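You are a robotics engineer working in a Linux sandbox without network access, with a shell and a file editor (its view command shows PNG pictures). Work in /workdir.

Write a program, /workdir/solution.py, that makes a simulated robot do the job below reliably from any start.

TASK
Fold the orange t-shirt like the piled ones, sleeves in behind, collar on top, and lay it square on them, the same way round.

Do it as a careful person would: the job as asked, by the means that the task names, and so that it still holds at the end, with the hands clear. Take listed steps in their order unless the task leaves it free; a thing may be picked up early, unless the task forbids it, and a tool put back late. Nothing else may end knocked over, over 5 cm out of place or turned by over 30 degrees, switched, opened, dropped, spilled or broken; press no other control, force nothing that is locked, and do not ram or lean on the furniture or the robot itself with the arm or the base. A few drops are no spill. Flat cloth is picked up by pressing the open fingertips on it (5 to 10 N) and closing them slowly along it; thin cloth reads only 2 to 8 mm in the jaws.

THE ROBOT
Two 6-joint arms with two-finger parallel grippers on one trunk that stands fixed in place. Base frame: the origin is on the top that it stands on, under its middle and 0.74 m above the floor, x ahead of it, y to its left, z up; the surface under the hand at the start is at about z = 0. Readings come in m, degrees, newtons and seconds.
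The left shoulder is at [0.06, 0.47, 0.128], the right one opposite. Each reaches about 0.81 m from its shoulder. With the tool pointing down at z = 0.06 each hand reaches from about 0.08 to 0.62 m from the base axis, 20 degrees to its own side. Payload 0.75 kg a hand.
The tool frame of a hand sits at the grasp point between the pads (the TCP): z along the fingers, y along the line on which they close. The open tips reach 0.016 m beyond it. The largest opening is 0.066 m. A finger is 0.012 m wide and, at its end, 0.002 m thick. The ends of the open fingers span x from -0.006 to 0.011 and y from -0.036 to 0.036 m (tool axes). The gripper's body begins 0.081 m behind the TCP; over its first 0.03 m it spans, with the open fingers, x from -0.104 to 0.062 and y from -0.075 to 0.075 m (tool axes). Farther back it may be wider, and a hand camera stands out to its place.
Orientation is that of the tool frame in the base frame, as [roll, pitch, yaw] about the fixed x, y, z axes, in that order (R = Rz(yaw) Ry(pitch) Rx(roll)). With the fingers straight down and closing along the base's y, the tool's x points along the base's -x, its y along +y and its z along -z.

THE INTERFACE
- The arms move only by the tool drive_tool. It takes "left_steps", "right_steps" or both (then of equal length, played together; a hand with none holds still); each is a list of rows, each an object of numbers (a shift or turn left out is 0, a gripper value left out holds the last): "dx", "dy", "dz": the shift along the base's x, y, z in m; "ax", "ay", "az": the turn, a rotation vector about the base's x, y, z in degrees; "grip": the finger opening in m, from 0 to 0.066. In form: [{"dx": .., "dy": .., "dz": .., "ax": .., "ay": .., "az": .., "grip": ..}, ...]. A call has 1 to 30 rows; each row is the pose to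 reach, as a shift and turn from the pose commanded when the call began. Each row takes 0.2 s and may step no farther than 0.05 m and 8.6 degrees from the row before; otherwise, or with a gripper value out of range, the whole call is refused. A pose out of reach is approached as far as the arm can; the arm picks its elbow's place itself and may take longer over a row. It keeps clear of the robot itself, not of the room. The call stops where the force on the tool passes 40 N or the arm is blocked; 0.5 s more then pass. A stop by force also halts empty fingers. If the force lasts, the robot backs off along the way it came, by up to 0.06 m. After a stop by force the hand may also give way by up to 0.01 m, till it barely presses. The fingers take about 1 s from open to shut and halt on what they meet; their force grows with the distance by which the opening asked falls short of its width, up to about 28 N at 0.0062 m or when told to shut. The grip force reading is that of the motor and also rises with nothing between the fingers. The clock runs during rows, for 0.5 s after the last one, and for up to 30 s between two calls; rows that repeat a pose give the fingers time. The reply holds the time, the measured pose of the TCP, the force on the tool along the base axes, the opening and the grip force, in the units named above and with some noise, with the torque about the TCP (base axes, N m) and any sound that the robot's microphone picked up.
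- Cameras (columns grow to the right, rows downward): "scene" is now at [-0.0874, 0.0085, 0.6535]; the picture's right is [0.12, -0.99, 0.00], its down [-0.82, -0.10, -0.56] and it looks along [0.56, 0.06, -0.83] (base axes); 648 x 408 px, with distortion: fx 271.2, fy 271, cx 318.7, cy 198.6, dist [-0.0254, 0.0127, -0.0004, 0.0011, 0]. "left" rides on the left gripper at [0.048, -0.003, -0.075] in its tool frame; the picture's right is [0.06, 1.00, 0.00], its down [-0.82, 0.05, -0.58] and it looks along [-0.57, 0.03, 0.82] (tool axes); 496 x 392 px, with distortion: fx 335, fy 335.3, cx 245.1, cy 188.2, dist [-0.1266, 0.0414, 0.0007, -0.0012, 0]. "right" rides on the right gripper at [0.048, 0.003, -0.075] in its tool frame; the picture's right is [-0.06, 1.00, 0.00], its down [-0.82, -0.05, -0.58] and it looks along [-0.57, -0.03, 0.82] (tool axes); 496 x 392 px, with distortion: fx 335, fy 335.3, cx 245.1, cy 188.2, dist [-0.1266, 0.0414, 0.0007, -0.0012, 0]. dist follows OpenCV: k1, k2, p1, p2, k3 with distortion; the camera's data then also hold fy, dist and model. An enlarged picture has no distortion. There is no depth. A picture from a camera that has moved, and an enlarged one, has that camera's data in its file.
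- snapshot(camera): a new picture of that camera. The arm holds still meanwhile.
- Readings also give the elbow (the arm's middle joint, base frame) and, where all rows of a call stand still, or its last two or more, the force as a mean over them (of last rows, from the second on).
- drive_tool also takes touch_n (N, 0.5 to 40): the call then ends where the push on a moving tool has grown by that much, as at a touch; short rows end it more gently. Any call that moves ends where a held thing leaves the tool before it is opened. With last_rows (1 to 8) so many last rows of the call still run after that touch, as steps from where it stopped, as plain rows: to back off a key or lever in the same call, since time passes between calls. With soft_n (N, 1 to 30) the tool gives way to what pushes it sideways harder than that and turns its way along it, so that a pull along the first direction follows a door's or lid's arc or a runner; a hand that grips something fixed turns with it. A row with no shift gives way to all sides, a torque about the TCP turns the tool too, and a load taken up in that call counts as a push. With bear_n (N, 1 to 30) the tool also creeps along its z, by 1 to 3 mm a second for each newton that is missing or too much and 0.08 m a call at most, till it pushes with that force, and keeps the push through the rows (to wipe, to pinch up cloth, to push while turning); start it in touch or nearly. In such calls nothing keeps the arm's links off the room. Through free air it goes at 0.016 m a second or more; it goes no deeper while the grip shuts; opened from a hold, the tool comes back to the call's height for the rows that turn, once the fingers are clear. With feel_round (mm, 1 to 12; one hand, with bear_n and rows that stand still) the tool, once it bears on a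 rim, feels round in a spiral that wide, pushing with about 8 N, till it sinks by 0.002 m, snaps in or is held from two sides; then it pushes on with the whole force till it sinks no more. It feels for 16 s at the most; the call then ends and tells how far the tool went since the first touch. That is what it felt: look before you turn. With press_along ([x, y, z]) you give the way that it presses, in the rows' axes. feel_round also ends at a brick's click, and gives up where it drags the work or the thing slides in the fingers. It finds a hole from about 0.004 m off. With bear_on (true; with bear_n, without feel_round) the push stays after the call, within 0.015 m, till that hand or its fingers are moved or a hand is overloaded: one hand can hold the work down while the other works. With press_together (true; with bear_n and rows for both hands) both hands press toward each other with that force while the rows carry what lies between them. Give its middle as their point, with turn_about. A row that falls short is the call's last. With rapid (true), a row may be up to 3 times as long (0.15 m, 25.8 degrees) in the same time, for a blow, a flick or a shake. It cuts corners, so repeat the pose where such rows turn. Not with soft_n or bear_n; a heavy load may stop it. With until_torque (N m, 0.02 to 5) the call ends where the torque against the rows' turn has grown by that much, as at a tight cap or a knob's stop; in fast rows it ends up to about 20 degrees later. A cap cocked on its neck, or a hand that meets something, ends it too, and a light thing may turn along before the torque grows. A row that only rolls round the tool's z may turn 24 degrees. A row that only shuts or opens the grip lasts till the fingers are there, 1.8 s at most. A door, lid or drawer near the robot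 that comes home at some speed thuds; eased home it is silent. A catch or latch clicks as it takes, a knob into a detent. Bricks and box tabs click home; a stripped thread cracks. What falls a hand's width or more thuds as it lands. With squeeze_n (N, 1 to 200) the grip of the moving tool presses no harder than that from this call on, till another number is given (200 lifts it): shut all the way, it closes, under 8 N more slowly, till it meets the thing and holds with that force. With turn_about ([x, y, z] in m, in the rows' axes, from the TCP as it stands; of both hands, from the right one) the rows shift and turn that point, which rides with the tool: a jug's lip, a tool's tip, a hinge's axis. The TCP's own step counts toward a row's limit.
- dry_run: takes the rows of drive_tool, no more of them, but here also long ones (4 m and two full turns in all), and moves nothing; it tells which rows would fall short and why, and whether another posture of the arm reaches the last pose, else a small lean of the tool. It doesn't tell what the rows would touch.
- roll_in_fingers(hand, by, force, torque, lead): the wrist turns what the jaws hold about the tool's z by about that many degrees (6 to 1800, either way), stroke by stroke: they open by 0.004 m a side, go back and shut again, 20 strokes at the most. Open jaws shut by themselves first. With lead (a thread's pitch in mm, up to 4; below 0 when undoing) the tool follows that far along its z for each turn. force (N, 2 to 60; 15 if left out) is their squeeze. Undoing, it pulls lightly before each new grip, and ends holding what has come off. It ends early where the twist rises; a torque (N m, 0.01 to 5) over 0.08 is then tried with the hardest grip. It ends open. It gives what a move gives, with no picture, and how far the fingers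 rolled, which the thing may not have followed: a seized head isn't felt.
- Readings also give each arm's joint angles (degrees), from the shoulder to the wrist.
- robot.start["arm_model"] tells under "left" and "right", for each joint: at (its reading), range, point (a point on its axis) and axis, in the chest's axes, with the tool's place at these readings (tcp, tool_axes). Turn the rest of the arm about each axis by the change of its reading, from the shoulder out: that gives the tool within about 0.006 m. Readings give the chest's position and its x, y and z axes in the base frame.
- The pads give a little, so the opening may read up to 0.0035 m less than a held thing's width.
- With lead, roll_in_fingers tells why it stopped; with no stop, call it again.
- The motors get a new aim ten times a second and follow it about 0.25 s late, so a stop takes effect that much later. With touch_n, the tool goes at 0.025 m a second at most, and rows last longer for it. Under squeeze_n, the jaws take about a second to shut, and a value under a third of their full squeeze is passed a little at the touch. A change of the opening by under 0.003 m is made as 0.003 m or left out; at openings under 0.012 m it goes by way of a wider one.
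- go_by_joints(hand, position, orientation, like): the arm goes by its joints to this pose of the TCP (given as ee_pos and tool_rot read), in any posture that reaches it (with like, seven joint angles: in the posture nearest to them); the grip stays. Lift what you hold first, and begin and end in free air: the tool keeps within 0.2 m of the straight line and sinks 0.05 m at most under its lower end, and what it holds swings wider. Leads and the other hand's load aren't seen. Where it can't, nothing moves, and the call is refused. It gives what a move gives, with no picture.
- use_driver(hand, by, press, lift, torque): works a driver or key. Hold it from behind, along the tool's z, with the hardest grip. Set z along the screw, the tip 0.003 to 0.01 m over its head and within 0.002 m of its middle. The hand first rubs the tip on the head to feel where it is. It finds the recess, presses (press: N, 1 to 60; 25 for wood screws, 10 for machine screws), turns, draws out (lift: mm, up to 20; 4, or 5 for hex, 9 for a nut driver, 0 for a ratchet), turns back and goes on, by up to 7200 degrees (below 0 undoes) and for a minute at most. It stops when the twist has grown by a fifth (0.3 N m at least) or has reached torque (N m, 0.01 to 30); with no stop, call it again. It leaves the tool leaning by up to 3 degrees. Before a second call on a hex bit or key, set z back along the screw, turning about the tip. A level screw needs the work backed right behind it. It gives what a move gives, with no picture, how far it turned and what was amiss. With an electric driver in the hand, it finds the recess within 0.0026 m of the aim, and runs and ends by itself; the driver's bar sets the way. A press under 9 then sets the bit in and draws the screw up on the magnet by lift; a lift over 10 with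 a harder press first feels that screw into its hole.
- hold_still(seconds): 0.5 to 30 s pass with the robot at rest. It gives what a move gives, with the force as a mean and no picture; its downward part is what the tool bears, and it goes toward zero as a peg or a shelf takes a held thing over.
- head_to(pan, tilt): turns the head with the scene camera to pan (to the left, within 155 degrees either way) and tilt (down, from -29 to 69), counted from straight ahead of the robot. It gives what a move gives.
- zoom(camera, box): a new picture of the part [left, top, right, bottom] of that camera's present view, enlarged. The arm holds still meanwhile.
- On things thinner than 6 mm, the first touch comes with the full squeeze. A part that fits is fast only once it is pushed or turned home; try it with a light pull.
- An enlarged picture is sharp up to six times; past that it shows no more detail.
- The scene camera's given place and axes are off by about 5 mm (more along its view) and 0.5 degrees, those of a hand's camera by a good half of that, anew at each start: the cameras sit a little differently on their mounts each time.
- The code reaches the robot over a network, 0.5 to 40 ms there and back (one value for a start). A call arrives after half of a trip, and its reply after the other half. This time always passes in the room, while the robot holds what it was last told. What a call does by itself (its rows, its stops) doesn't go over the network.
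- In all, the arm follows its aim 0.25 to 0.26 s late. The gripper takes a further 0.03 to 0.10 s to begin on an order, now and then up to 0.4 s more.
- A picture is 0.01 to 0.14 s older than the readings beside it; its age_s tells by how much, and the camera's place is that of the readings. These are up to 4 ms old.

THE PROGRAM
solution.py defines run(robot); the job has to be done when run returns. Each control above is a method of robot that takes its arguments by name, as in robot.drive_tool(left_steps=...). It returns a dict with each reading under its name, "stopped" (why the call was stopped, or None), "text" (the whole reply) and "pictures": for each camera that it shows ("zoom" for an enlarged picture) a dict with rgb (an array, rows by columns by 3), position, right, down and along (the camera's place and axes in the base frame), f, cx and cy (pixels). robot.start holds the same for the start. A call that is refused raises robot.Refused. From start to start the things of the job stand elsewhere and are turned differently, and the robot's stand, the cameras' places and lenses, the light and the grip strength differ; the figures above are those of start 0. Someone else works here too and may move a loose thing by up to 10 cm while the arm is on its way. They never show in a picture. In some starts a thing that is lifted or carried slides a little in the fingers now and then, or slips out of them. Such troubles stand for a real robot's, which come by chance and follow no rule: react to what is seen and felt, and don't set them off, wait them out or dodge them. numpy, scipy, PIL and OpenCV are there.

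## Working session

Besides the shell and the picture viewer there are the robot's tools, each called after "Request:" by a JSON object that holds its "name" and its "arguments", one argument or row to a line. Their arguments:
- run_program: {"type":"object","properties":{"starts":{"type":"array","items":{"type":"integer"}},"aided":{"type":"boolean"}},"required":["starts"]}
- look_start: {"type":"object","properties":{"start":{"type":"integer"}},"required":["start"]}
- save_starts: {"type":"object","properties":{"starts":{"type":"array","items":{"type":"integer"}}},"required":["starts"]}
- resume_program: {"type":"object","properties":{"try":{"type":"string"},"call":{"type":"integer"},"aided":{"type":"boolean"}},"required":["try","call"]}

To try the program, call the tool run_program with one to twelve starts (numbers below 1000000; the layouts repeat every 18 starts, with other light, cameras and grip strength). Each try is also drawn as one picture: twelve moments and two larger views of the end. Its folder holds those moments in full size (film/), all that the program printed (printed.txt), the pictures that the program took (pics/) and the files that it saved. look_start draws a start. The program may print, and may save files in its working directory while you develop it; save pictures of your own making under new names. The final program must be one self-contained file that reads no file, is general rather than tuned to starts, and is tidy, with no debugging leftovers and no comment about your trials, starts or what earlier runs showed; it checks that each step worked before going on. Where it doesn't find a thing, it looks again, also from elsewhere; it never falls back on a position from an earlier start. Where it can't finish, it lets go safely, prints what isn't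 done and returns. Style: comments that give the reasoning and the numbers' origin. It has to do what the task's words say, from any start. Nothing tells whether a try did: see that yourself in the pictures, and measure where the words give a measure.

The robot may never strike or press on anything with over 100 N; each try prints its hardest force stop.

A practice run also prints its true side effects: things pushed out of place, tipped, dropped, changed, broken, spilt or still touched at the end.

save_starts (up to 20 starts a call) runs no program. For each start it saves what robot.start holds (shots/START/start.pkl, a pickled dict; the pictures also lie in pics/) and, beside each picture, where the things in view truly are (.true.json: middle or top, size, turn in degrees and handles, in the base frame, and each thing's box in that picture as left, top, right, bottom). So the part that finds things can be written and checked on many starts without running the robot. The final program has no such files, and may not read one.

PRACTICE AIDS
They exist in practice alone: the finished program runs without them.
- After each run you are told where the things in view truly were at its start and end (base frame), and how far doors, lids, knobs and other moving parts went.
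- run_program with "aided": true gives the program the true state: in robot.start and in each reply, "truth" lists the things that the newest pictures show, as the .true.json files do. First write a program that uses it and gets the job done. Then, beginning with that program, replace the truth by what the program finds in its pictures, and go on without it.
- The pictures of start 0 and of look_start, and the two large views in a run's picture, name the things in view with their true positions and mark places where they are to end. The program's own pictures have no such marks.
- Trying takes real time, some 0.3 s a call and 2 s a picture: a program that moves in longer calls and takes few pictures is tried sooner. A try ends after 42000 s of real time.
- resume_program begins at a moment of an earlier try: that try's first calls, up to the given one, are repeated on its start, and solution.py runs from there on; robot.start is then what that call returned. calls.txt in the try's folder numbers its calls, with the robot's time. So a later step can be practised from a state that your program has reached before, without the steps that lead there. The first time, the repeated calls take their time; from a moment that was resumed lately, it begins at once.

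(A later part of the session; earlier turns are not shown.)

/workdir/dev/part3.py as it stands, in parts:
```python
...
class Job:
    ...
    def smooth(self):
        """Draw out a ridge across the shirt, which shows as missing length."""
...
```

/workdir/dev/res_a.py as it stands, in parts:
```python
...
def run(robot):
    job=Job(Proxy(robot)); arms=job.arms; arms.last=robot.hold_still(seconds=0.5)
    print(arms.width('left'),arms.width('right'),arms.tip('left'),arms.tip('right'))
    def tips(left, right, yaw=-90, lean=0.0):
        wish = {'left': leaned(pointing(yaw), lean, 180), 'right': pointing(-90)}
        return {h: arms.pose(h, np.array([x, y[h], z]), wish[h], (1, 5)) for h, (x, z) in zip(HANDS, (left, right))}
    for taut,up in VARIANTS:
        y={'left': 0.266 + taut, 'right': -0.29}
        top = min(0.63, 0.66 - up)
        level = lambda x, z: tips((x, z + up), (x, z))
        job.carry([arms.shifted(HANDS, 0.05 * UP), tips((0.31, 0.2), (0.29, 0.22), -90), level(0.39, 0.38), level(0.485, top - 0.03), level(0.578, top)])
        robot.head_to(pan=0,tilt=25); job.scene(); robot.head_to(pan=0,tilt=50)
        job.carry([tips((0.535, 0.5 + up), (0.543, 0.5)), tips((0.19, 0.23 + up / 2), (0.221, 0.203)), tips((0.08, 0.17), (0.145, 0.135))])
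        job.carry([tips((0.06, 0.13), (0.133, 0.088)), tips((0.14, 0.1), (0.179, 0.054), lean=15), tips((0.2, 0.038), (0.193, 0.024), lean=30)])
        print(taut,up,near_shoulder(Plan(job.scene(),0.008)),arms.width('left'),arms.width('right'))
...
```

```bash
cd /workdir && sed -n 350,700p dev/part3.py
```

```text
        raise Failed('the pile does not go where it is pushed')

    # ------------------------------------------------------------ the steps

    def make_room(self):
        """Bring the loose shirt to where both hands reach its right end, and the pile out of the way of its hem."""
        self.find_pile()
        goal = Frame((0.30, 0.02), -19)
        for distance, angle in ((0.015, 4), (0.04, 9), (0.05, 12)):
            loose = self.loose_shirt()
            if loose.near(goal, distance, angle):
                break
            # Both spots lie where all three panels overlap.
            self.slide(loose, goal, {'left': (0.037, 0.38), 'right': (0.035, 0.019)})
        # The hem will lie at y = -0.31, and the gripper that holds it reaches 0.05 farther.
        if self.pile.world(PILED)[:, 1].max() > -0.365:
            self.move_pile(around(Frame((self.pile.origin[0], -0.56), self.pile.angle), 0.045, 20))

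    def take_side(self):
        """Take the loose shirt by its right side: the left hand at the cuff's upper corner, the right one at the hem's corner."""
        arms = self.arms
        loose = self.loose_shirt()
        # The sleeve's upper edge leaves the shoulder at -59 degrees and is 0.19 long. The sleeve's lower part is doubled under it,
        # so only a shallow bite near the cuff, where the sleeve is 0.04 wide, is sure to miss that part.
        sleeve = Frame(loose.origin, loose.angle - 59)
        self.grasp({'left': Grip(sleeve.world((0.175, 0)), -sleeve.y, pointing(sleeve.angle), sleeve.x,
                                 margin=0.015, deep=0.023, tilt=1.0, inset=0.02, exact=True)})
        # Lifting the sleeve bares the hem's corner, the last but one of LOOSE.
        lying = arms.shifted(['left'], 0.01 * UP)
        self.carry([arms.shifted(['left'], [0, 0.02, 0.06]),
                    {'left': arms.pose('left', at(loose.world((0, 0.125)), 0.23), pointing(-70))}])
        hem = Frame(loose.world((0.045, -0.094)), loose.angle - 6)
        try:
            self.grasp({'right': Grip(hem.origin, -hem.y, pointing(hem.angle), hem.x)}, False)
        except Again:
            self.park(['right'])
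            arms.follow([lying])
            raise

    def shorten_sleeve(self):
        """Held at the cuff, the shoulder would hang in a pleat. So the sleeve is spread on bare table and taken again at half length."""
        arms = self.arms

        def tips(x, z, yaw, slack=0.0):
            """With the hem's corner 0.08 higher than the cuff and 0.505 from it, the sleeve's upper edge hangs straight down."""
            left, right = (x, 0.22 * (1 - slack), z), (max(x, 0.21), -0.285 * (1 - slack), z + 0.08 - 0.8 * slack)
            return {'left': arms.pose('left', np.array(left), pointing(yaw), (1, 5)),
                    'right': arms.pose('right', np.array(right), pointing(-90), (1, 5))}

        # Up and out opens the three panels; down and back lays the sleeve out behind the hand.
        self.carry([arms.shifted(HANDS, 0.05 * UP), tips(0.335, 0.32, -90, 0.17), tips(0.43, 0.41, -90), tips(0.54, 0.46, -90)])
        self.carry([tips(0.49, 0.33, -100), tips(0.24, 0.07, -150), tips(0.18, 0.02, -165)])
        # The upper edge now runs away from the robot, 9 degrees to the left.
        line = Frame(arms.tip('left'), 9)
        arms.still(['left'], [{'grip': 0.035}])
        arms.follow([arms.shifted(['left'], 0.07 * UP)])
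        arms.follow([{'left': arms.pose('left', at(line.world((0.12, 0)), 0.16), pointing(-171))}], grip=0.066)
        plan = self.close_up('left', line.world((0.08, 0)))
        found = plan.trace(np.arange(0.04, 0.121, 0.01), lambda t: line.world((t, 0)), line.y, 0.06, 0.11)
        if len(found) < 4:
            raise Failed('the sleeve does not lie spread')
        slope, offset = fit_line(*found.T)
        edge = Frame(line.world((0, offset)), line.angle + np.degrees(np.arctan(slope)))
        # The first grip was 0.168 from the shoulder.
        self.grasp({'left': Grip(edge.world((0.168 - SLEEVE_GRIP, 0)), edge.y, pointing(edge.angle + 180))}, False)

    def first_side(self):
        """Hang the shirt by its right side, lay it out on its front and fold the held side in over its back."""
        arms = self.arms
        self.take_side()
        self.shorten_sleeve()

        def tips(left, right, yaw=-90, lean=0.0):
            """Hands at those (x, z). The left one's fingertips lead toward the robot by lean, which keeps the sleeve from curling."""
            wish = {'left': leaned(pointing(yaw), lean, 180), 'right': pointing(-90)}
            return {h: arms.pose(h, np.array([x, y[h], z]), wish[h], (1, 5)) for h, (x, z) in zip(HANDS, (left, right))}

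        # A shoulder that swings behind the hanging shirt lands badly. Then it is hung again, tauter and with the hem's corner higher.
        for again in range(3):
            # With the side level and taut, the grip on the sleeve is 0.556 along from the hem's corner and 0.047 above it.
            y, up = {'left': 0.266 + 0.005 * again, 'right': -0.29}, 0.047 - 0.02 * again
            # At this height the lower sleeve just clears the table.
            top = min(0.63, 0.66 - up)
            level = lambda x, z: tips((x, z + up), (x, z))
            self.carry([arms.shifted(HANDS, 0.05 * UP), tips((0.31, 0.2), (0.29, 0.22), -90 if again else -125), level(0.39, 0.38),
                        level(0.485, top - 0.03), level(0.578, top)])
            # Once it has stopped swinging, going down and back at 45 degrees lays it out, up to the fold line at x = 0.13.
            self.robot.hold_still(seconds=2.5)
            self.carry([tips((0.535, 0.5 + up), (0.543, 0.5)), tips((0.19, 0.23 + up / 2), (0.221, 0.203)),
                        tips((0.08, 0.17), (0.145, 0.135))])
            # What is left in the hands is the flap, which goes up and over.
            self.carry([tips((0.06, 0.13), (0.133, 0.088)), tips((0.14, 0.1), (0.179, 0.054), lean=15),
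                        tips((0.2, 0.038), (0.193, 0.024), lean=30)])
            plan = Plan(self.scene(), 0.008)
            shoulder, flat = near_shoulder(plan)
            if flat:
                break
        # The flap is stopped short, as it can be drawn farther but not pushed back. A fold moves by half of what the hand does.
        beside, across = TOP_WIDTH / 2 - COLLAR_HALF, (SHIRT_WIDTH + HEM_WIDTH) / 2
        width = width_line(plan, Frame((0.13, 0), 0), 0.0, across, np.arange(0.0, -0.29, -0.02))
        left = 0.2 + (0.07 if shoulder is None else np.clip(2 * (shoulder - beside), 0, 0.12))
        right = 0.193 + (0.02 if width is None else np.clip(2 * (np.polyval(width, y['right']) - across), 0, 0.07))
        # The hands come down only at the end, or they would push the back along into a pleat.
        self.carry([tips((left, 0.038), (right, 0.024), lean=30), tips((left, 0.02), (right, 0.018), lean=30)], 0.12)
        self.release()

    def smooth(self):
        """Draw out a ridge across the shirt, which shows as missing length."""
        arms = self.arms
        shape = self.half_folded()
        for rounds in range(3):
            missing, frame, (x, y) = SHIRT_LENGTH - shape.length, shape.frame, shape.collar
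            if missing < 0.014 + 0.004 * rounds or missing > 0.13:
                break
            if missing < 0.055 - 0.03 * rounds:
                self.slide(frame, frame, {'left': (x + 0.04, y - 0.05), 'right': (x + 0.02, shape.foot + 0.05)}, 0.006, missing + 0.02)
            else:
                # A pleat this deep would lie under the pressing finger, so the shirt is drawn by its edges instead.
                way = {'left': frame.y, 'right': -frame.y}
                places = {'left': (x + 0.1, y - 0.02), 'right': (x + 0.06, shape.foot)}
                self.grasp({h: Grip(frame.world(places[h]), way[h], pointing(frame.angle), deep=0.022) for h in HANDS})
                pulled = {h: arms.tip(h) + at((missing / 2 + 0.008) * way[h], 0.025) for h in HANDS}
                self.carry([{h: arms.pose(h, pulled[h], pointing(frame.angle)) for h in HANDS}], 0.1)
                self.release()
            shape = self.half_folded()
        # Quite flat, it covers 0.26 square metres at this stage.
        if shape.length < SHIRT_LENGTH - 0.05 or shape.area < 0.235:
            raise Failed('the shirt does not lie flat')

    def second_side(self):
        """Fold the far side in, held by the sleeve's upper edge and the hem's corner."""
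        arms, top, hem = self.arms, 'left', 'right'
        shape = self.half_folded()
        if shape.width(shape.foot + 0.05) < 0.34:
            raise Failed('the far side does not lie spread')
        # The shoulder is 0.214 from the centre line, so 0.285 is half way along the sleeve, whose edge faces about 59 degrees off x.
        frame = shape.frame
        x, _, head = shape.profile(0)
        station = min(shape.collar[0] + 0.285, x[-1] - 0.022)
        near = np.abs(x - station + 0.01) < 0.025
        edge = np.polyfit(x[near], head[near], 1)
        out = frame.angle + np.clip(90 + np.degrees(np.arctan(edge[0])), 45, 65)
        yaws = {top: out - 90, hem: frame.angle + 90}
        self.grasp({top: Grip(frame.world((station, np.polyval(edge, station))), unit(out), pointing(yaws[top])),
                    hem: Grip(shape.edge_point(1, shape.corner(1) + 0.018), shape.outward(1), pointing(yaws[hem]), -frame.y)})
        # At the shoulder the width aimed at gives way by half to keeping the collar in the middle.
        y = shape.collar[1] - 0.04
        aim = {top: (shape.collar[0] - shape.side(-1, y)) / 2 + 0.75 * TOP_WIDTH, hem: HEM_WIDTH}
        ends = frame.world([(shape.side(-1, y) + aim[top], y), (shape.side(-1, shape.foot) + aim[hem], shape.foot)])
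        line = Frame(ends[0], azimuth(ends[0] - ends[1]) - 90)
        held = {h: line.local(arms.tip(h)) for h in HANDS}
        # Folding mirrors the sleeve's slanting edge in the fold line, and its hand turns half of that way along. The slack sleeve
        # takes a little more pull than the mirror image asks for, the taut hem a little less.
        turn, lean, pull = {top: wrap(line.angle - out), hem: 0.0}, {top: 30, hem: 0}, {top: 1.05, hem: 0.87}
        more = dict.fromkeys(HANDS, 0.0)

        def tips(across, up, part, low=0.018):
            """Hands at those shares of their flap's width from the fold line and above the table, part of the way through their turn."""
            poses = {}
            for h in HANDS:
                place = line.world((across * held[h][0] * (pull[h] if across < 0 else 1) - more[h], held[h][1]))
                wish = leaned(pointing(yaws[h] + part * turn[h]), lean[h] * max(0.0, 2 * part - 1), line.angle)
                poses[h] = arms.pose(h, at(place, low + up * held[h][0]), wish, (1, 1))
            return poses

        # The arc stays inside the flap's reach, so that the shirt is not dragged along.
        self.carry([tips(0.95, 0.15, 0.05), tips(0.55, 0.55, 0.25), tips(0, 0.8, 0.5), tips(-0.35, 0.45, 0.75), tips(-0.6, 0.15, 1)])
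        # As on the first side, the flap is stopped short and measured. The fold's loop spreads 0.004 when let go.
        width = width_line(Plan(self.scene(), 0.008), line, -0.27, 0.0, np.arange(-0.06, -0.62, -0.03))
        for h, y in ((top, -0.06), (hem, -0.6)):
            excess = 0.15 * held[h][0] if width is None else np.polyval(width, y) + 0.004 - aim[h]
            more[h] = float(np.clip(2 * excess, 0, 0.6 * held[h][0]))
        self.carry([tips(-0.6, 0.12, 1), tips(-0.6, 0, 1, 0.022)], 0.12)
        self.release()

    def line_up(self):
        """Slide the strip to the left, until both hands reach its hem, and draw it to its full length."""
        goal = Frame((0.305, -0.035), -4)
        for distance, angle in ((0.02, 4), (0.045, 8), (0.06, 10)):
            shape = self.shape(90)
            if shape.width(0) > TOP_WIDTH + 0.05:
                raise Failed('the sides are not folded in')
            now = Frame(shape.frame.world(((shape.side(1, shape.foot) + shape.side(-1, shape.foot)) / 2, shape.foot)), shape.frame.angle)
            if now.near(goal, distance, angle):
                return
            spread = float(np.clip(SHIRT_LENGTH - shape.length, 0.005, 0.03))
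            self.slide(now, goal, {'left': (0, shape.length - 0.12), 'right': (0, 0.05)}, 0.012, spread)

    def halve(self):
        """Fold the hem up to just below the shoulders."""
        arms = self.arms
        shape = self.shape(86)
        if shape.length < 0.58:
            raise Failed('the shirt does not lie at full length')
        along, wish = shape.frame.y, pointing(shape.frame.angle)
        self.grasp({h: Grip(shape.on_foot(sign, 0.022), -along, wish, shape.outward(sign), margin=0.022, tilt=9)
                    for h, sign in zip(HANDS, (-1, 1))})
        frame = Frame((arms.tip('left') + arms.tip('right')) / 2, azimuth(along))
        # The hands keep their places along the strip as they took them, since squaring them up by their readings would skew the hem.
        ahead, side = ({h: frame.local(arms.tip(h))[k] for h in HANDS} for k in (0, 1))
        tips = lambda x, z, stiff=(1, 3): {h: arms.pose(h, at(frame.world((x + ahead[h], side[h])), z), wish, stiff) for h in HANDS}
        # Lifting the hem 0.44 up and over to y = -0.22 tows the collar back into the right hand's reach, 0.39 behind the hands.
        back = -0.22 - frame.origin[1]
        self.carry([tips(-0.01, 0.05), tips(0.6 * back, 0.22), tips(back, 0.44)])
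        picture, guess = self.scene(), back + 0.389
        collar = collar_line(Plan(picture, 0.006), frame, guess, np.arange(-0.12, 0.121, 0.015), 0.1) or guess
        # The towed end strays sideways, so the frame is turned about the hands to point at it. Its folded sides are 0.03 thick.
        plan = Plan(picture, 0.015)
        sides = [[plan.edge(frame.world((collar - below, sign * 0.135)), sign * frame.y, 0.07, 0.07) for sign in (1, -1)]
                 for below in np.arange(0.055, 0.12, 0.01)]
        strays = [(near - far) / 2 for near, far in sides if None not in (near, far)]
        turned = frame.angle + np.degrees(np.median(strays or [0.0]) / (collar - 0.06 - back))
        frame = Frame(frame.world((back, 0)) - back * unit(turned), turned)
        # The left hand leads a little, as slack on the near side would stand open at the fold.
        lead = {'left': 0.003, 'right': -0.003}
        ahead = {h: ahead[h] + lead[h] for h in HANDS}
        # Fingers 0.056 below the collar's tips hide the hem behind the shoulders and leave the packet as long as the pile.
        goal = collar - 0.056
        self.carry([tips(goal - 0.33, 0.33), tips(goal - 0.16, 0.19, (1, 2)), tips(goal - 0.04, 0.06, (1, 1))])
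        # Each hand ends by the shoulder that its own camera sees, which lays the hem parallel to the shoulders.
        for h in HANDS:
            plan = self.close_up(h, frame.world((collar, side[h])))
            seen = collar_line(plan, frame, collar, side[h] + np.sign(side[h]) * np.arange(-0.06, 0.011, 0.01), 0.04)
            if seen is not None:
                ahead[h] = seen - collar + lead[h]
        self.carry([tips(goal, 0.024, (1, 1))], 0.1)
        self.release(at(0.03 * along, 0.01))

    def aside(self):
        """Slide the packet to the left, to leave the middle to the pile. The right hand still reaches its folded end there."""
        goal = Frame((0.305, 0.262), 13)
        for distance, angle in ((0.02, 4), (0.04, 9), (0.05, 12)):
            frame = self.packet(95).frame
            if frame.near(goal, distance, angle):
                return
            self.slide(frame, goal, {'left': (0.06, 0.095), 'right': (-0.06, -0.12)}, 0.018)

    def fetch(self):
        self.move_pile(in_reach_of_both, 1.5)

    def place(self):
        """Lift the packet by its folded end and lay it over onto the pile, collar first, which turns its front up."""
        arms, sign = self.arms, {'left': 1, 'right': -1}
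        self.find_pile()
        pile, shape, grips = self.top_shirt, self.packet(103), {}
        # Bites 0.05 from the sides hold the flaps shut. The grippers' long sides then face each other, so the hands lean apart;
        # turned askew, both do so nearer to their shoulders. The packet's sides lie in the hands' shade.
        askew = 10
        for h, apart in zip(HANDS, (18, 24)):
            yaw = shape.frame.angle + 90 + sign[h] * 90 + askew
            grips[h] = Grip(shape.on_foot(sign[h], 0.05), -shape.frame.y, leaned(pointing(yaw), apart, yaw), shape.outward(sign[h]),
                            margin=0.05, deep=FOOT_GRIP, tilt=12, inset=0.025, dark=SHADE)
        self.grasp(grips)
        start = Frame((arms.tip('left') + arms.tip('right')) / 2, shape.frame.angle)
        span = np.linalg.norm(arms.tip('left') - arms.tip('right'))
        lean = {h: np.degrees(np.arcsin(-sign[h] * arms.rot(h).apply(UP)[:2] @ start.x)) for h in HANDS}
        hang = shape.length - FOOT_GRIP

        def tips(where, y, z, tilt=0.0, part=1.0):
            """Hands across a Frame, tilted about the fold. As the packet rises they part by 0.01 and lean out to keep it spread."""
            poses = {}
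            for h in HANDS:
                inward = where.angle + 90 + sign[h] * 90
                wish = leaned(leaned(pointing(inward), lean[h] + part * 12, inward), tilt, where.angle - 90)
                position, rot = arms.pose(h, at(where.world((sign[h] * (span + part * 0.01) / 2, y)), z), wish)
                poses[h] = position, rot * Rotation.from_euler('z', -askew, degrees=True)
            return poses

        high = hang + PILE_TOP + 0.035
        self.carry([tips(start, 0.01, 0.06, 0, 0), tips(start, 0.035, 0.17, 0, 0.3), tips(start, 0.05, 0.28, 0, 0.6),
                    tips(start, 0.05, high)])
        # The arm hides too much of the pile now for a fine measure, but not for seeing that it has been moved.
        before = self.pile
        if not self.find_pile().near(before, 0.02, 6):
            pile = self.top_shirt
        self.pile_top = PILE_FULL
        # The packet is swung in from the left and trails, so it is aimed a little to the right. Laying it again loosens the flaps,
        # so that is done only where it lands so far off that an edge may miss the 0.025 allowed.
        hanging, sideways = Frame(start.world((0, 0.05)), start.angle), -0.01
        for allowed in (0.021, 0.025, np.inf):
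            # The bite takes up 0.009 of its depth. A miss, measured 0.22 from the hands, is partly a shift and partly a turn.
            end = Frame(pile.world((PILE_FOOT + FOOT_GRIP - 0.009, 0.4 * sideways)), pile.angle + 90 + np.degrees(0.6 * sideways / 0.22))
            # The collar is set down 0.025 too far out, so that the last of the laying draws the shirt taut.
            first = Frame(end.world((0, -hang - 0.025)), end.angle)
            self.carry([tips(hanging.toward(first, f), 0, high) for f in (0.25, 0.5, 0.75, 1)], 0.15)
            over = lambda x, z: tips(end, -x, PILE_TOP + z, 16)
            down = [over(hang + 0.015, hang + 0.005), over(0.83 * hang, 0.9 * hang), over(0.52 * hang, 0.63 * hang),
                    over(0.2 * hang, 0.31 * hang), over(0.035, 0.06)]
            self.carry(down, 0.12)
            self.carry([over(-self.beyond_foot(pile), 0.018)], 0.1)
            # Where the shirt falls short of a side the pile shows instead, so the outline moves by less than the shirt does.
            left, right, _ = self.on_pile(pile)
            if None in (left, right):
                break
            miss, overhang = 0.6 * (left + right) + 0.002, max(left, -right) - PILE_SIDE
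            if max(abs(miss), overhang) < allowed:
                break
            # Merely hanging it again takes out part of the miss.
            self.carry([*down[::-1], tips(first, 0, high)], 0.12)
            hanging, sideways = first, float(np.clip(sideways - 0.7 * miss, -0.03, 0.03))
        self.release(at(-0.035 * pile.x, 0.006))
        left, right, collar = self.on_pile(pile)
        if len(known([left, right, collar])) < 3:
            raise Failed('it cannot be made out there')
        if np.abs([left - PILE_SIDE, right + PILE_SIDE, collar[0] - PILE_TIPS, collar[1] - (left + right) / 2]).max() > 0.025:
            raise Failed('its sides or its collar are more than 0.025 m off')

    def beyond_foot(self, pile):
        """How much farther out the hands' own cameras see the pile's foot, which takes out the errors of the arms' readings."""
        found = []
        for h, sign in zip(HANDS, (1, -1)):
            plan = self.close_up(h, pile.world((PILE_FOOT, sign * 0.11)), 0.03)
            foot = plan.trace(np.arange(0.07, 0.125, 0.01), lambda y: pile.world((PILE_FOOT, sign * y)), -pile.x, 0.03, 0.035)
            found.append(np.median(foot[:, 1]) if len(foot) else None)
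        return np.mean(known(found) or [0.0])

    def restore(self):
        """Push the pile back to where it stood: well within the 0.05 and 30 degrees allowed."""
        if self.home:
            self.move_pile(around(self.home, 0.026, 14), 1.6)

    def attempt(self, step):
        for tries_left in (2, 1, 0):
            try:
                return step()
            except Again as why:
                if not tries_left:
                    raise
                print(f'Beginning {step.__name__} again: {why}.')
                self.let_go()

    def achieve(self, aim, *steps):
        """Take the steps in turn; where one fails, let go and say so."""
        try:
            for step in steps:
                self.attempt(step)
        # A shirt too crumpled to measure leaves the fits without data, which numpy reports with these errors.
        except (Failed, self.robot.Refused, ValueError, IndexError, TypeError) as why:
            print(f'Not done: {aim}; {why}.')
            self.let_go()
        else:
            print(f'Done: {aim}.')


def run(robot):
    job = Job(robot)
    job.park()
    job.achieve('fold the shirt and lay it square on the pile', job.make_room, job.first_side, job.smooth, job.second_side,
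                job.line_up, job.halve, job.aside, job.fetch, job.place)
    job.achieve('leave the pile in its place', job.restore)
```

Request:
{"name": "resume_program", "arguments": {
  "try": "022_start124",
  "call": 55
}}

```text
start 124: the program ran to its end; ended at 112 s after 15 calls; force stops 0; side effects: work tee is still touched; picture: runs/023_start124/film.png
truly, at the start (base frame, m): work t-shirt middle [0.365, -0.022, 0.007], its own corners (two of the hem, then the upper outer ends) [[0.563, 0.096, 0.002], [0.255, -0.294, 0.002], [0.252, -0.348, 0.008], [0.635, 0.252, 0.018]], the middle of its top edge [0.331, 0.025, 0.01], 46% lying open
truly, at the end (base frame, m): work t-shirt middle [0.311, 0.05, 0.007], its own corners (two of the hem, then the upper outer ends) [[0.522, -0.319, 0.002], [0.198, -0.303, 0.031], [0.179, 0.219, 0.042], [0.609, 0.175, 0.001]], the middle of its top edge [0.295, 0.348, 0.002], 77% lying open; folded work t-shirt middle [0.362, -0.633, 0.029], turned -107.0 degrees; folded work t-shirt middle [0.374, -0.636, 0.009], turned -110.0 degrees
0.0022 0.0022 [0.1951797  0.26992485 0.03721395] [ 0.19185624 -0.2892885   0.02860049]
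0.005 0.027 (0.10099999999999995, np.True_) 0.0022 0.0022
0.01 0.007 (0.11099999999999996, np.True_) 0.0022 0.0022
```

```bash
cd /workdir && cp dev/final.py solution.py && ls runs/023_start124/pics && python - <<'E'
from PIL import Image
import glob
fs=sorted(glob.glob('runs/023_start124/pics/*scene*.png'))
print(fs)
ims=[Image.open(f) for f in fs[-6:]]
W=648;H=408
o=Image.new('RGB',(W*2,H*3))
for i,im in enumerate(ims): o.paste(im,((i%2)*W,(i//2)*H))
o.save('view/a.png')
E
```

```text
068_scene.json
068_scene.png
073_scene.json
073_scene.png
078_scene.json
078_scene.png
082_scene.json
082_scene.png
087_scene.json
087_scene.png
['runs/023_start124/pics/068_scene.png', 'runs/023_start124/pics/073_scene.png', 'runs/023_start124/pics/078_scene.png', 'runs/023_start124/pics/082_scene.png', 'runs/023_start124/pics/087_scene.png']
```

View /workdir/view/a.png

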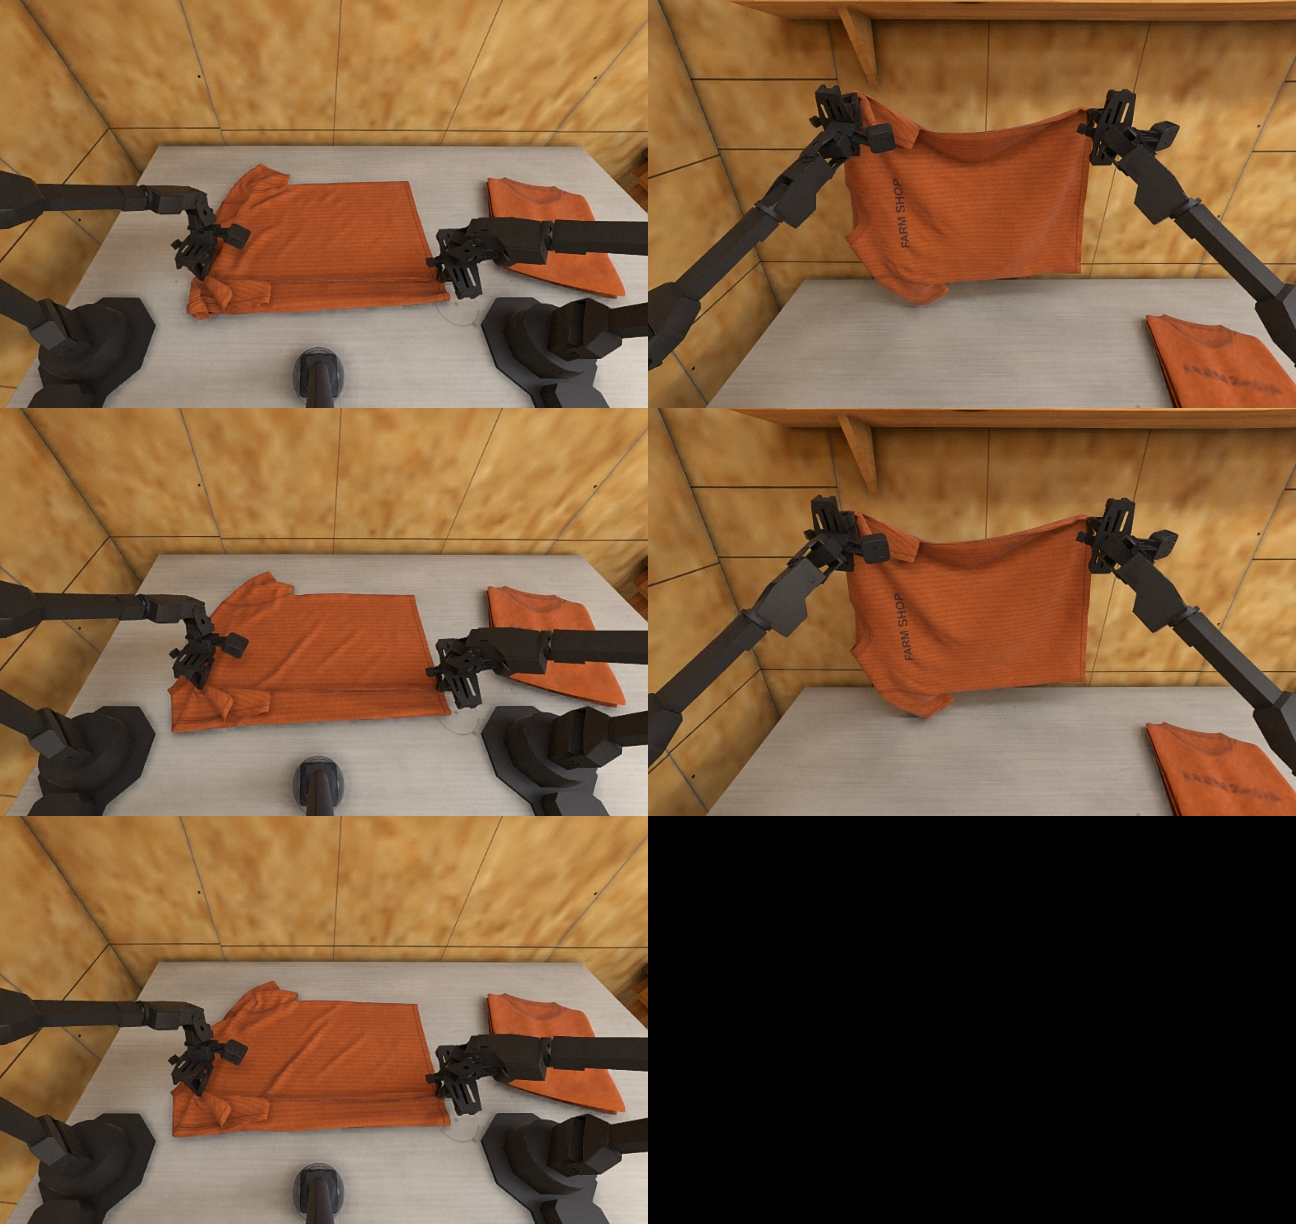

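```bash
cd /workdir && sed -i 's/^VARIANTS=.*/VARIANTS=[(0.0,0.047),(0.003,0.037)]/' dev/res_a.py && sed -i 's/robot.head_to(pan=0,tilt=25); job.scene(); robot.head_to(pan=0,tilt=50)/robot.head_to(pan=0,tilt=25); job.scene(); robot.head_to(pan=0,tilt=50); robot.hold_still(seconds=1.0)/' dev/res_a.py && cp dev/res_a.py solution.py
```

```text
(no output)
```

Request:
{"name": "resume_program", "arguments": {
  "try": "022_start124",
  "call": 55
}}

```text
start 124: the program ran to its end; ended at 115 s after 17 calls; force stops 0; side effects: work tee is still touched; picture: runs/024_start124/film.png
truly, at the start (base frame, m): work t-shirt middle [0.365, -0.022, 0.007], its own corners (two of the hem, then the upper outer ends) [[0.563, 0.096, 0.002], [0.255, -0.294, 0.002], [0.252, -0.348, 0.008], [0.635, 0.252, 0.018]], the middle of its top edge [0.331, 0.025, 0.01], 46% lying open
truly, at the end (base frame, m): work t-shirt middle [0.32, 0.05, 0.007], its own corners (two of the hem, then the upper outer ends) [[0.539, -0.312, 0.002], [0.198, -0.302, 0.031], [0.18, 0.213, 0.037], [0.616, 0.192, 0.001]], the middle of its top edge [0.283, 0.304, 0.002], 75% lying open; folded work t-shirt middle [0.362, -0.633, 0.029], turned -107.0 degrees; folded work t-shirt middle [0.374, -0.636, 0.009], turned -110.0 degrees
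0.0022 0.0022 [0.1951797  0.26992485 0.03721395] [ 0.19185624 -0.2892885   0.02860049]
0.0 0.047 (0.11299999999999996, np.True_) 0.0022 0.0022
0.003 0.037 (0.036999999999999894, np.False_) 0.0022 0.0022
```

```bash
cd /workdir && cp dev/final.py solution.py && python - <<'E'
from PIL import Image
import glob
fs=sorted(glob.glob('runs/024_start124/pics/*scene*.png'))
print(fs)
ims=[Image.open(f) for f in fs[-4:]]
W=648;H=408
o=Image.new('RGB',(W*2,H*2))
for i,im in enumerate(ims): o.paste(im,((i%2)*W,(i//2)*H))
o.save('view/a.png')
E
```

```text
['runs/024_start124/pics/069_scene.png', 'runs/024_start124/pics/074_scene.png', 'runs/024_start124/pics/080_scene.png', 'runs/024_start124/pics/084_scene.png', 'runs/024_start124/pics/090_scene.png']
```

View /workdir/view/a.png

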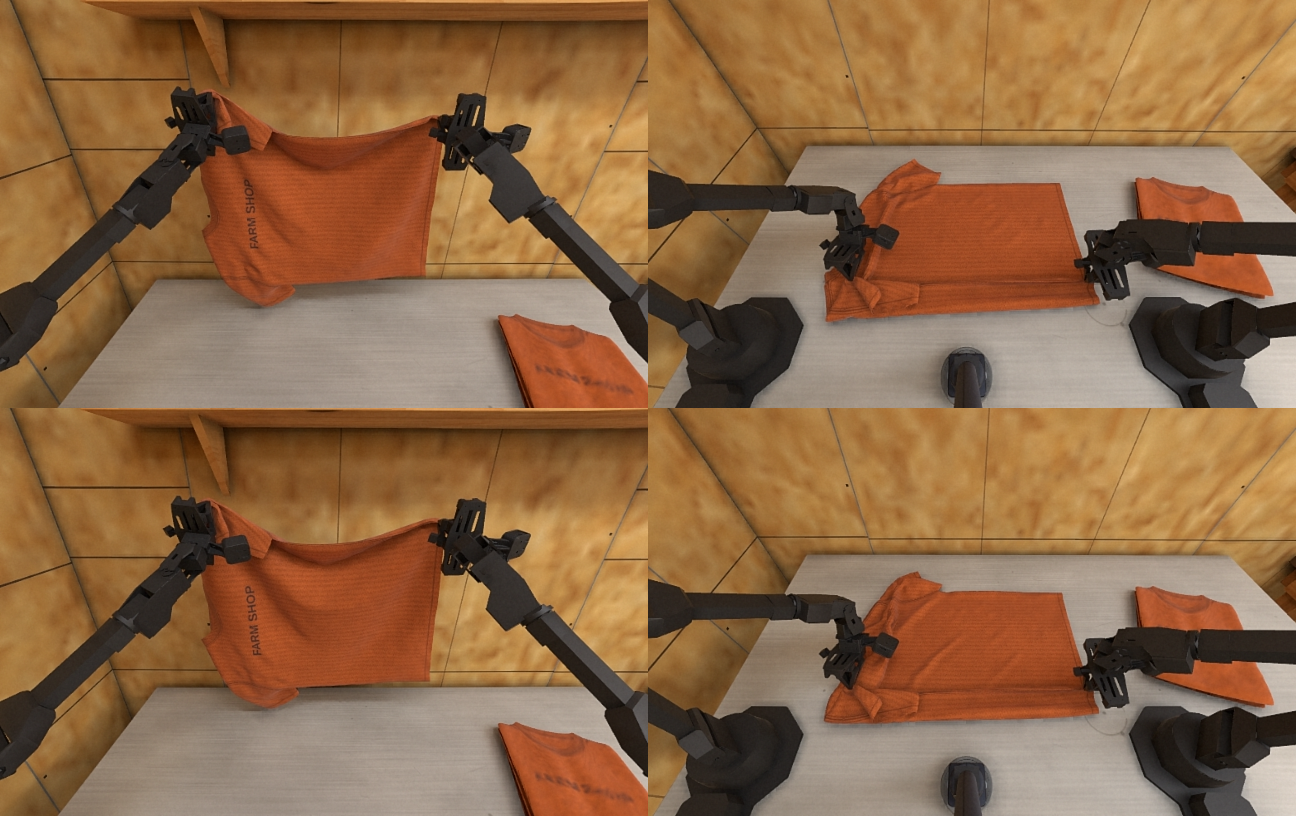

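```bash
cd /workdir && python - <<'E'
p='dev/part3.py'
s=open(p).read()
old="""        # A shoulder that swings behind the hanging shirt lands badly. Then it is hung again, tauter and with the hem's corner higher.
        for again in range(3):
            # With the side level and taut, the grip on the sleeve is 0.556 along from the hem's corner and 0.047 above it.
            y, up = {'left': 0.266 + 0.005 * again, 'right': -0.29}, 0.047 - 0.02 * again
"""
new="""        # A shoulder that swings behind the hanging shirt lands badly. Then the shirt is hung again; from the third time on it is held
        # tauter and with the hem's corner higher, which steadies the shoulder but leaves the body less smooth.
        for again in range(4):
            # With the side level and taut, the grip on the sleeve is 0.556 along from the hem's corner and 0.047 above it.
            y, up = {'left': 0.266 if again < 2 else 0.271, 'right': -0.29}, 0.047 if again < 2 else 0.027
"""
assert old in s
open(p,'w').write(s.replace(old,new))
E
cat dev/part1.py dev/part2.py dev/part3.py > dev/final.py && awk 'length>140' dev/final.py; cp dev/final.py solution.py; timeout 550 python dev/t6.py 2>&1 | grep -E '^t |Error|Failed|====='
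```

```text
=====
t 257.10000000000014
=====
t 255.3000000000001
=====
t 252.70000000000013
```

Request:
{"name": "run_program", "arguments": {
  "starts": [136,137,138,139,140,141,142,143,144,145,146,147]
}}

```text
start 136: the program ran to its end; ended at 294 s after 206 calls; force stops 0; side effects: none; picture: runs/025_start136/film.png
truly, at the start (base frame, m): work t-shirt middle [0.364, 0.006, 0.007], its own corners (two of the hem, then the upper outer ends) [[0.551, 0.14, 0.002], [0.276, -0.274, 0.002], [0.277, -0.329, 0.008], [0.61, 0.301, 0.018]], the middle of its top edge [0.325, 0.05, 0.01], 46% lying open
truly, at the end (base frame, m): work t-shirt middle [0.412, -0.58, 0.054], its own corners (two of the hem, then the upper outer ends) [[0.562, -0.504, 0.048], [0.511, -0.682, 0.054], [0.462, -0.607, 0.044], [0.511, -0.509, 0.062]], the middle of its top edge [0.599, -0.596, 0.041], 30% lying open; folded work t-shirt middle [0.429, -0.581, 0.029], turned -93.0 degrees; folded work t-shirt middle [0.447, -0.581, 0.009], turned -94.0 degrees
Done: fold the shirt and lay it square on the pile.
Done: leave the pile in its place.

start 137: the program ran to its end; ended at 325 s after 231 calls; force stops 0; side effects: none; picture: runs/025_start137/film.png
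truly, at the start (base frame, m): work t-shirt middle [0.371, -0.027, 0.007], its own corners (two of the hem, then the upper outer ends) [[0.53, 0.14, 0.002], [0.336, -0.319, 0.002], [0.348, -0.372, 0.008], [0.558, 0.309, 0.018]], the middle of its top edge [0.325, 0.009, 0.01], 46% lying open
truly, at the end (base frame, m): work t-shirt middle [0.433, -0.678, 0.053], its own corners (two of the hem, then the upper outer ends) [[0.588, -0.625, 0.051], [0.571, -0.779, 0.044], [0.52, -0.73, 0.053], [0.525, -0.615, 0.056]], the middle of its top edge [0.615, -0.688, 0.041], 29% lying open; folded work t-shirt middle [0.447, -0.678, 0.029], turned -95.0 degrees; folded work t-shirt middle [0.461, -0.68, 0.009], turned -95.0 degrees
Done: fold the shirt and lay it square on the pile.
Done: leave the pile in its place.

start 138: the program ran to its end; ended at 285 s after 209 calls; force stops 0; side effects: none; picture: runs/025_start138/film.png
truly, at the start (base frame, m): work t-shirt middle [0.364, 0.026, 0.007], its own corners (two of the hem, then the upper outer ends) [[0.54, 0.175, 0.002], [0.299, -0.26, 0.002], [0.304, -0.314, 0.008], [0.586, 0.341, 0.018]], the middle of its top edge [0.322, 0.067, 0.01], 46% lying open
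truly, at the end (base frame, m): work t-shirt middle [0.354, -0.603, 0.052], its own corners (two of the hem, then the upper outer ends) [[0.497, -0.57, 0.044], [0.476, -0.694, 0.05], [0.438, -0.66, 0.059], [0.383, -0.567, 0.047]], the middle of its top edge [0.544, -0.621, 0.041], 30% lying open; folded work t-shirt middle [0.368, -0.601, 0.029], turned -95.0 degrees; folded work t-shirt middle [0.385, -0.604, 0.009], turned -96.0 degrees
Done: fold the shirt and lay it square on the pile.
Done: leave the pile in its place.

start 139: the program ran to its end; ended at 382 s after 268 calls; force stops 0; side effects: none; picture: runs/025_start139/film.png
truly, at the start (base frame, m): work t-shirt middle [0.364, -0.03, 0.007], its own corners (two of the hem, then the upper outer ends) [[0.559, 0.093, 0.002], [0.259, -0.304, 0.002], [0.257, -0.358, 0.008], [0.627, 0.25, 0.018]], the middle of its top edge [0.328, 0.017, 0.01], 46% lying open
truly, at the end (base frame, m): work t-shirt middle [0.385, -0.656, 0.051], its own corners (two of the hem, then the upper outer ends) [[0.522, -0.61, 0.047], [0.483, -0.777, 0.041], [0.508, -0.778, 0.044], [0.434, -0.625, 0.045]], the middle of its top edge [0.563, -0.628, 0.041], 31% lying open; folded work t-shirt middle [0.389, -0.66, 0.029], turned -91.0 degrees; folded work t-shirt middle [0.409, -0.652, 0.009], turned -90.0 degrees
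Not done: fold the shirt and lay it square on the pile; its sides or its collar are more than 0.025 m off.
Done: leave the pile in its place.

start 140: the program ran to its end; ended at 279 s after 203 calls; force stops 0; side effects: none; picture: runs/025_start140/film.png
truly, at the start (base frame, m): work t-shirt middle [0.371, -0.044, 0.007], its own corners (two of the hem, then the upper outer ends) [[0.493, 0.151, 0.002], [0.396, -0.337, 0.002], [0.418, -0.386, 0.008], [0.486, 0.323, 0.018]], the middle of its top edge [0.318, -0.018, 0.01], 45% lying open
truly, at the end (base frame, m): work t-shirt middle [0.354, -0.674, 0.053], its own corners (two of the hem, then the upper outer ends) [[0.543, -0.637, 0.044], [0.438, -0.826, 0.052], [0.41, -0.754, 0.045], [0.472, -0.598, 0.049]], the middle of its top edge [0.521, -0.736, 0.041], 28% lying open; folded work t-shirt middle [0.372, -0.68, 0.029], turned -106.0 degrees; folded work t-shirt middle [0.388, -0.677, 0.009], turned -107.0 degrees
Done: fold the shirt and lay it square on the pile.
Done: leave the pile in its place.

start 141: the program ran to its end; ended at 278 s after 197 calls; force stops 0; side effects: none; picture: runs/025_start141/film.png
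truly, at the start (base frame, m): work t-shirt middle [0.378, -0.024, 0.007], its own corners (two of the hem, then the upper outer ends) [[0.462, 0.191, 0.002], [0.457, -0.307, 0.002], [0.488, -0.352, 0.008], [0.423, 0.358, 0.018]], the middle of its top edge [0.321, -0.008, 0.01], 46% lying open
truly, at the end (base frame, m): work t-shirt middle [0.374, -0.624, 0.053], its own corners (two of the hem, then the upper outer ends) [[0.511, -0.654, 0.054], [0.465, -0.752, 0.055], [0.44, -0.714, 0.052], [0.404, -0.593, 0.051]], the middle of its top edge [0.548, -0.679, 0.041], 29% lying open; folded work t-shirt middle [0.403, -0.633, 0.029], turned -110.0 degrees; folded work t-shirt middle [0.413, -0.626, 0.009], turned -111.0 degrees
Done: fold the shirt and lay it square on the pile.
Done: leave the pile in its place.

start 142: the program ran to its end; ended at 321 s after 221 calls; force stops 0; side effects: none; picture: runs/025_start142/film.png
truly, at the start (base frame, m): work t-shirt middle [0.365, -0.022, 0.007], its own corners (two of the hem, then the upper outer ends) [[0.563, 0.096, 0.002], [0.255, -0.294, 0.002], [0.252, -0.348, 0.008], [0.635, 0.252, 0.018]], the middle of its top edge [0.331, 0.025, 0.01], 46% lying open
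truly, at the end (base frame, m): work t-shirt middle [0.342, -0.645, 0.052], its own corners (two of the hem, then the upper outer ends) [[0.485, -0.629, 0.046], [0.433, -0.765, 0.06], [0.411, -0.746, 0.057], [0.449, -0.621, 0.058]], the middle of its top edge [0.509, -0.706, 0.041], 28% lying open; folded work t-shirt middle [0.366, -0.645, 0.029], turned -109.0 degrees; folded work t-shirt middle [0.378, -0.64, 0.009], turned -109.0 degrees
Done: fold the shirt and lay it square on the pile.
Done: leave the pile in its place.

start 143: the program ran to its end; ended at 303 s after 214 calls; force stops 0; side effects: none; picture: runs/025_start143/film.png
truly, at the start (base frame, m): work t-shirt middle [0.428, -0.031, 0.007], its own corners (two of the hem, then the upper outer ends) [[0.553, 0.163, 0.002], [0.449, -0.323, 0.002], [0.47, -0.373, 0.008], [0.549, 0.335, 0.018]], the middle of its top edge [0.376, -0.003, 0.01], 45% lying open; folded work t-shirt middle [0.344, -0.62, 0.029], turned -108.0 degrees; folded work t-shirt middle [0.355, -0.623, 0.009], turned -111.0 degrees
truly, at the end (base frame, m): work t-shirt middle [0.334, -0.623, 0.052], its own corners (two of the hem, then the upper outer ends) [[0.48, -0.618, 0.047], [0.456, -0.748, 0.044], [0.405, -0.713, 0.051], [0.381, -0.605, 0.044]], the middle of its top edge [0.506, -0.676, 0.041], 29% lying open; folded work t-shirt middle [0.354, -0.626, 0.029], turned -108.0 degrees; folded work t-shirt middle [0.368, -0.623, 0.009], turned -108.0 degrees
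Done: fold the shirt and lay it square on the pile.
Done: leave the pile in its place.

start 144: the program ran to its end; ended at 295 s after 214 calls; force stops 0; side effects: none; picture: runs/025_start144/film.png
truly, at the start (base frame, m): work t-shirt middle [0.305, 0.002, 0.007], its own corners (two of the hem, then the upper outer ends) [[0.471, 0.162, 0.002], [0.259, -0.288, 0.002], [0.268, -0.342, 0.008], [0.506, 0.33, 0.018]], the middle of its top edge [0.261, 0.04, 0.01], 46% lying open; folded work t-shirt middle [0.38, -0.591, 0.029], turned -99.0 degrees
truly, at the end (base frame, m): work t-shirt middle [0.38, -0.596, 0.056], its own corners (two of the hem, then the upper outer ends) [[0.551, -0.544, 0.055], [0.474, -0.708, 0.063], [0.409, -0.66, 0.056], [0.468, -0.611, 0.054]], the middle of its top edge [0.545, -0.634, 0.041], 27% lying open; folded work t-shirt middle [0.396, -0.595, 0.029], turned -106.0 degrees; folded work t-shirt middle [0.411, -0.594, 0.009], turned -106.0 degrees
Done: fold the shirt and lay it square on the pile.
Done: leave the pile in its place.

start 145: the program ran to its end; ended at 309 s after 223 calls; force stops 0; side effects: none; picture: runs/025_start145/film.png
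truly, at the start (base frame, m): work t-shirt middle [0.359, -0.02, 0.007], its own corners (two of the hem, then the upper outer ends) [[0.499, 0.163, 0.002], [0.356, -0.313, 0.002], [0.373, -0.365, 0.008], [0.509, 0.335, 0.018]], the middle of its top edge [0.309, 0.012, 0.01], 45% lying open
truly, at the end (base frame, m): work t-shirt middle [0.386, -0.659, 0.051], its own corners (two of the hem, then the upper outer ends) [[0.494, -0.55, 0.051], [0.551, -0.718, 0.045], [0.491, -0.723, 0.052], [0.459, -0.554, 0.057]], the middle of its top edge [0.564, -0.614, 0.041], 29% lying open; folded work t-shirt middle [0.39, -0.645, 0.029], turned -75.0 degrees; folded work t-shirt middle [0.403, -0.641, 0.009], turned -77.0 degrees
Done: fold the shirt and lay it square on the pile.
Done: leave the pile in its place.

start 146: the program ran to its end; ended at 288 s after 207 calls; force stops 0; side effects: none; picture: runs/025_start146/film.png
truly, at the start (base frame, m): work t-shirt middle [0.353, 0.044, 0.007], its own corners (two of the hem, then the upper outer ends) [[0.444, 0.255, 0.002], [0.422, -0.241, 0.002], [0.451, -0.287, 0.008], [0.412, 0.424, 0.018]], the middle of its top edge [0.297, 0.062, 0.01], 46% lying open
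truly, at the end (base frame, m): work t-shirt middle [0.426, -0.579, 0.052], its own corners (two of the hem, then the upper outer ends) [[0.567, -0.529, 0.059], [0.576, -0.666, 0.045], [0.46, -0.646, 0.057], [0.515, -0.481, 0.052]], the middle of its top edge [0.608, -0.57, 0.041], 29% lying open; folded work t-shirt middle [0.441, -0.581, 0.029], turned -84.0 degrees; folded work t-shirt middle [0.458, -0.568, 0.009], turned -84.0 degrees
Done: fold the shirt and lay it square on the pile.
Done: leave the pile in its place.

start 147: the program ran to its end; ended at 298 s after 218 calls; force stops 0; side effects: none; picture: runs/025_start147/film.png
truly, at the start (base frame, m): work t-shirt middle [0.417, -0.065, 0.007], its own corners (two of the hem, then the upper outer ends) [[0.574, 0.104, 0.002], [0.386, -0.357, 0.002], [0.398, -0.41, 0.008], [0.599, 0.273, 0.018]], the middle of its top edge [0.37, -0.029, 0.01], 46% lying open
truly, at the end (base frame, m): work t-shirt middle [0.432, -0.642, 0.051], its own corners (two of the hem, then the upper outer ends) [[0.564, -0.609, 0.048], [0.573, -0.713, 0.052], [0.481, -0.692, 0.044], [0.468, -0.591, 0.048]], the middle of its top edge [0.614, -0.637, 0.041], 29% lying open; folded work t-shirt middle [0.446, -0.646, 0.029], turned -87.0 degrees; folded work t-shirt middle [0.464, -0.637, 0.009], turned -88.0 degrees
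Done: fold the shirt and lay it square on the pile.
Done: leave the pile in its place.
```

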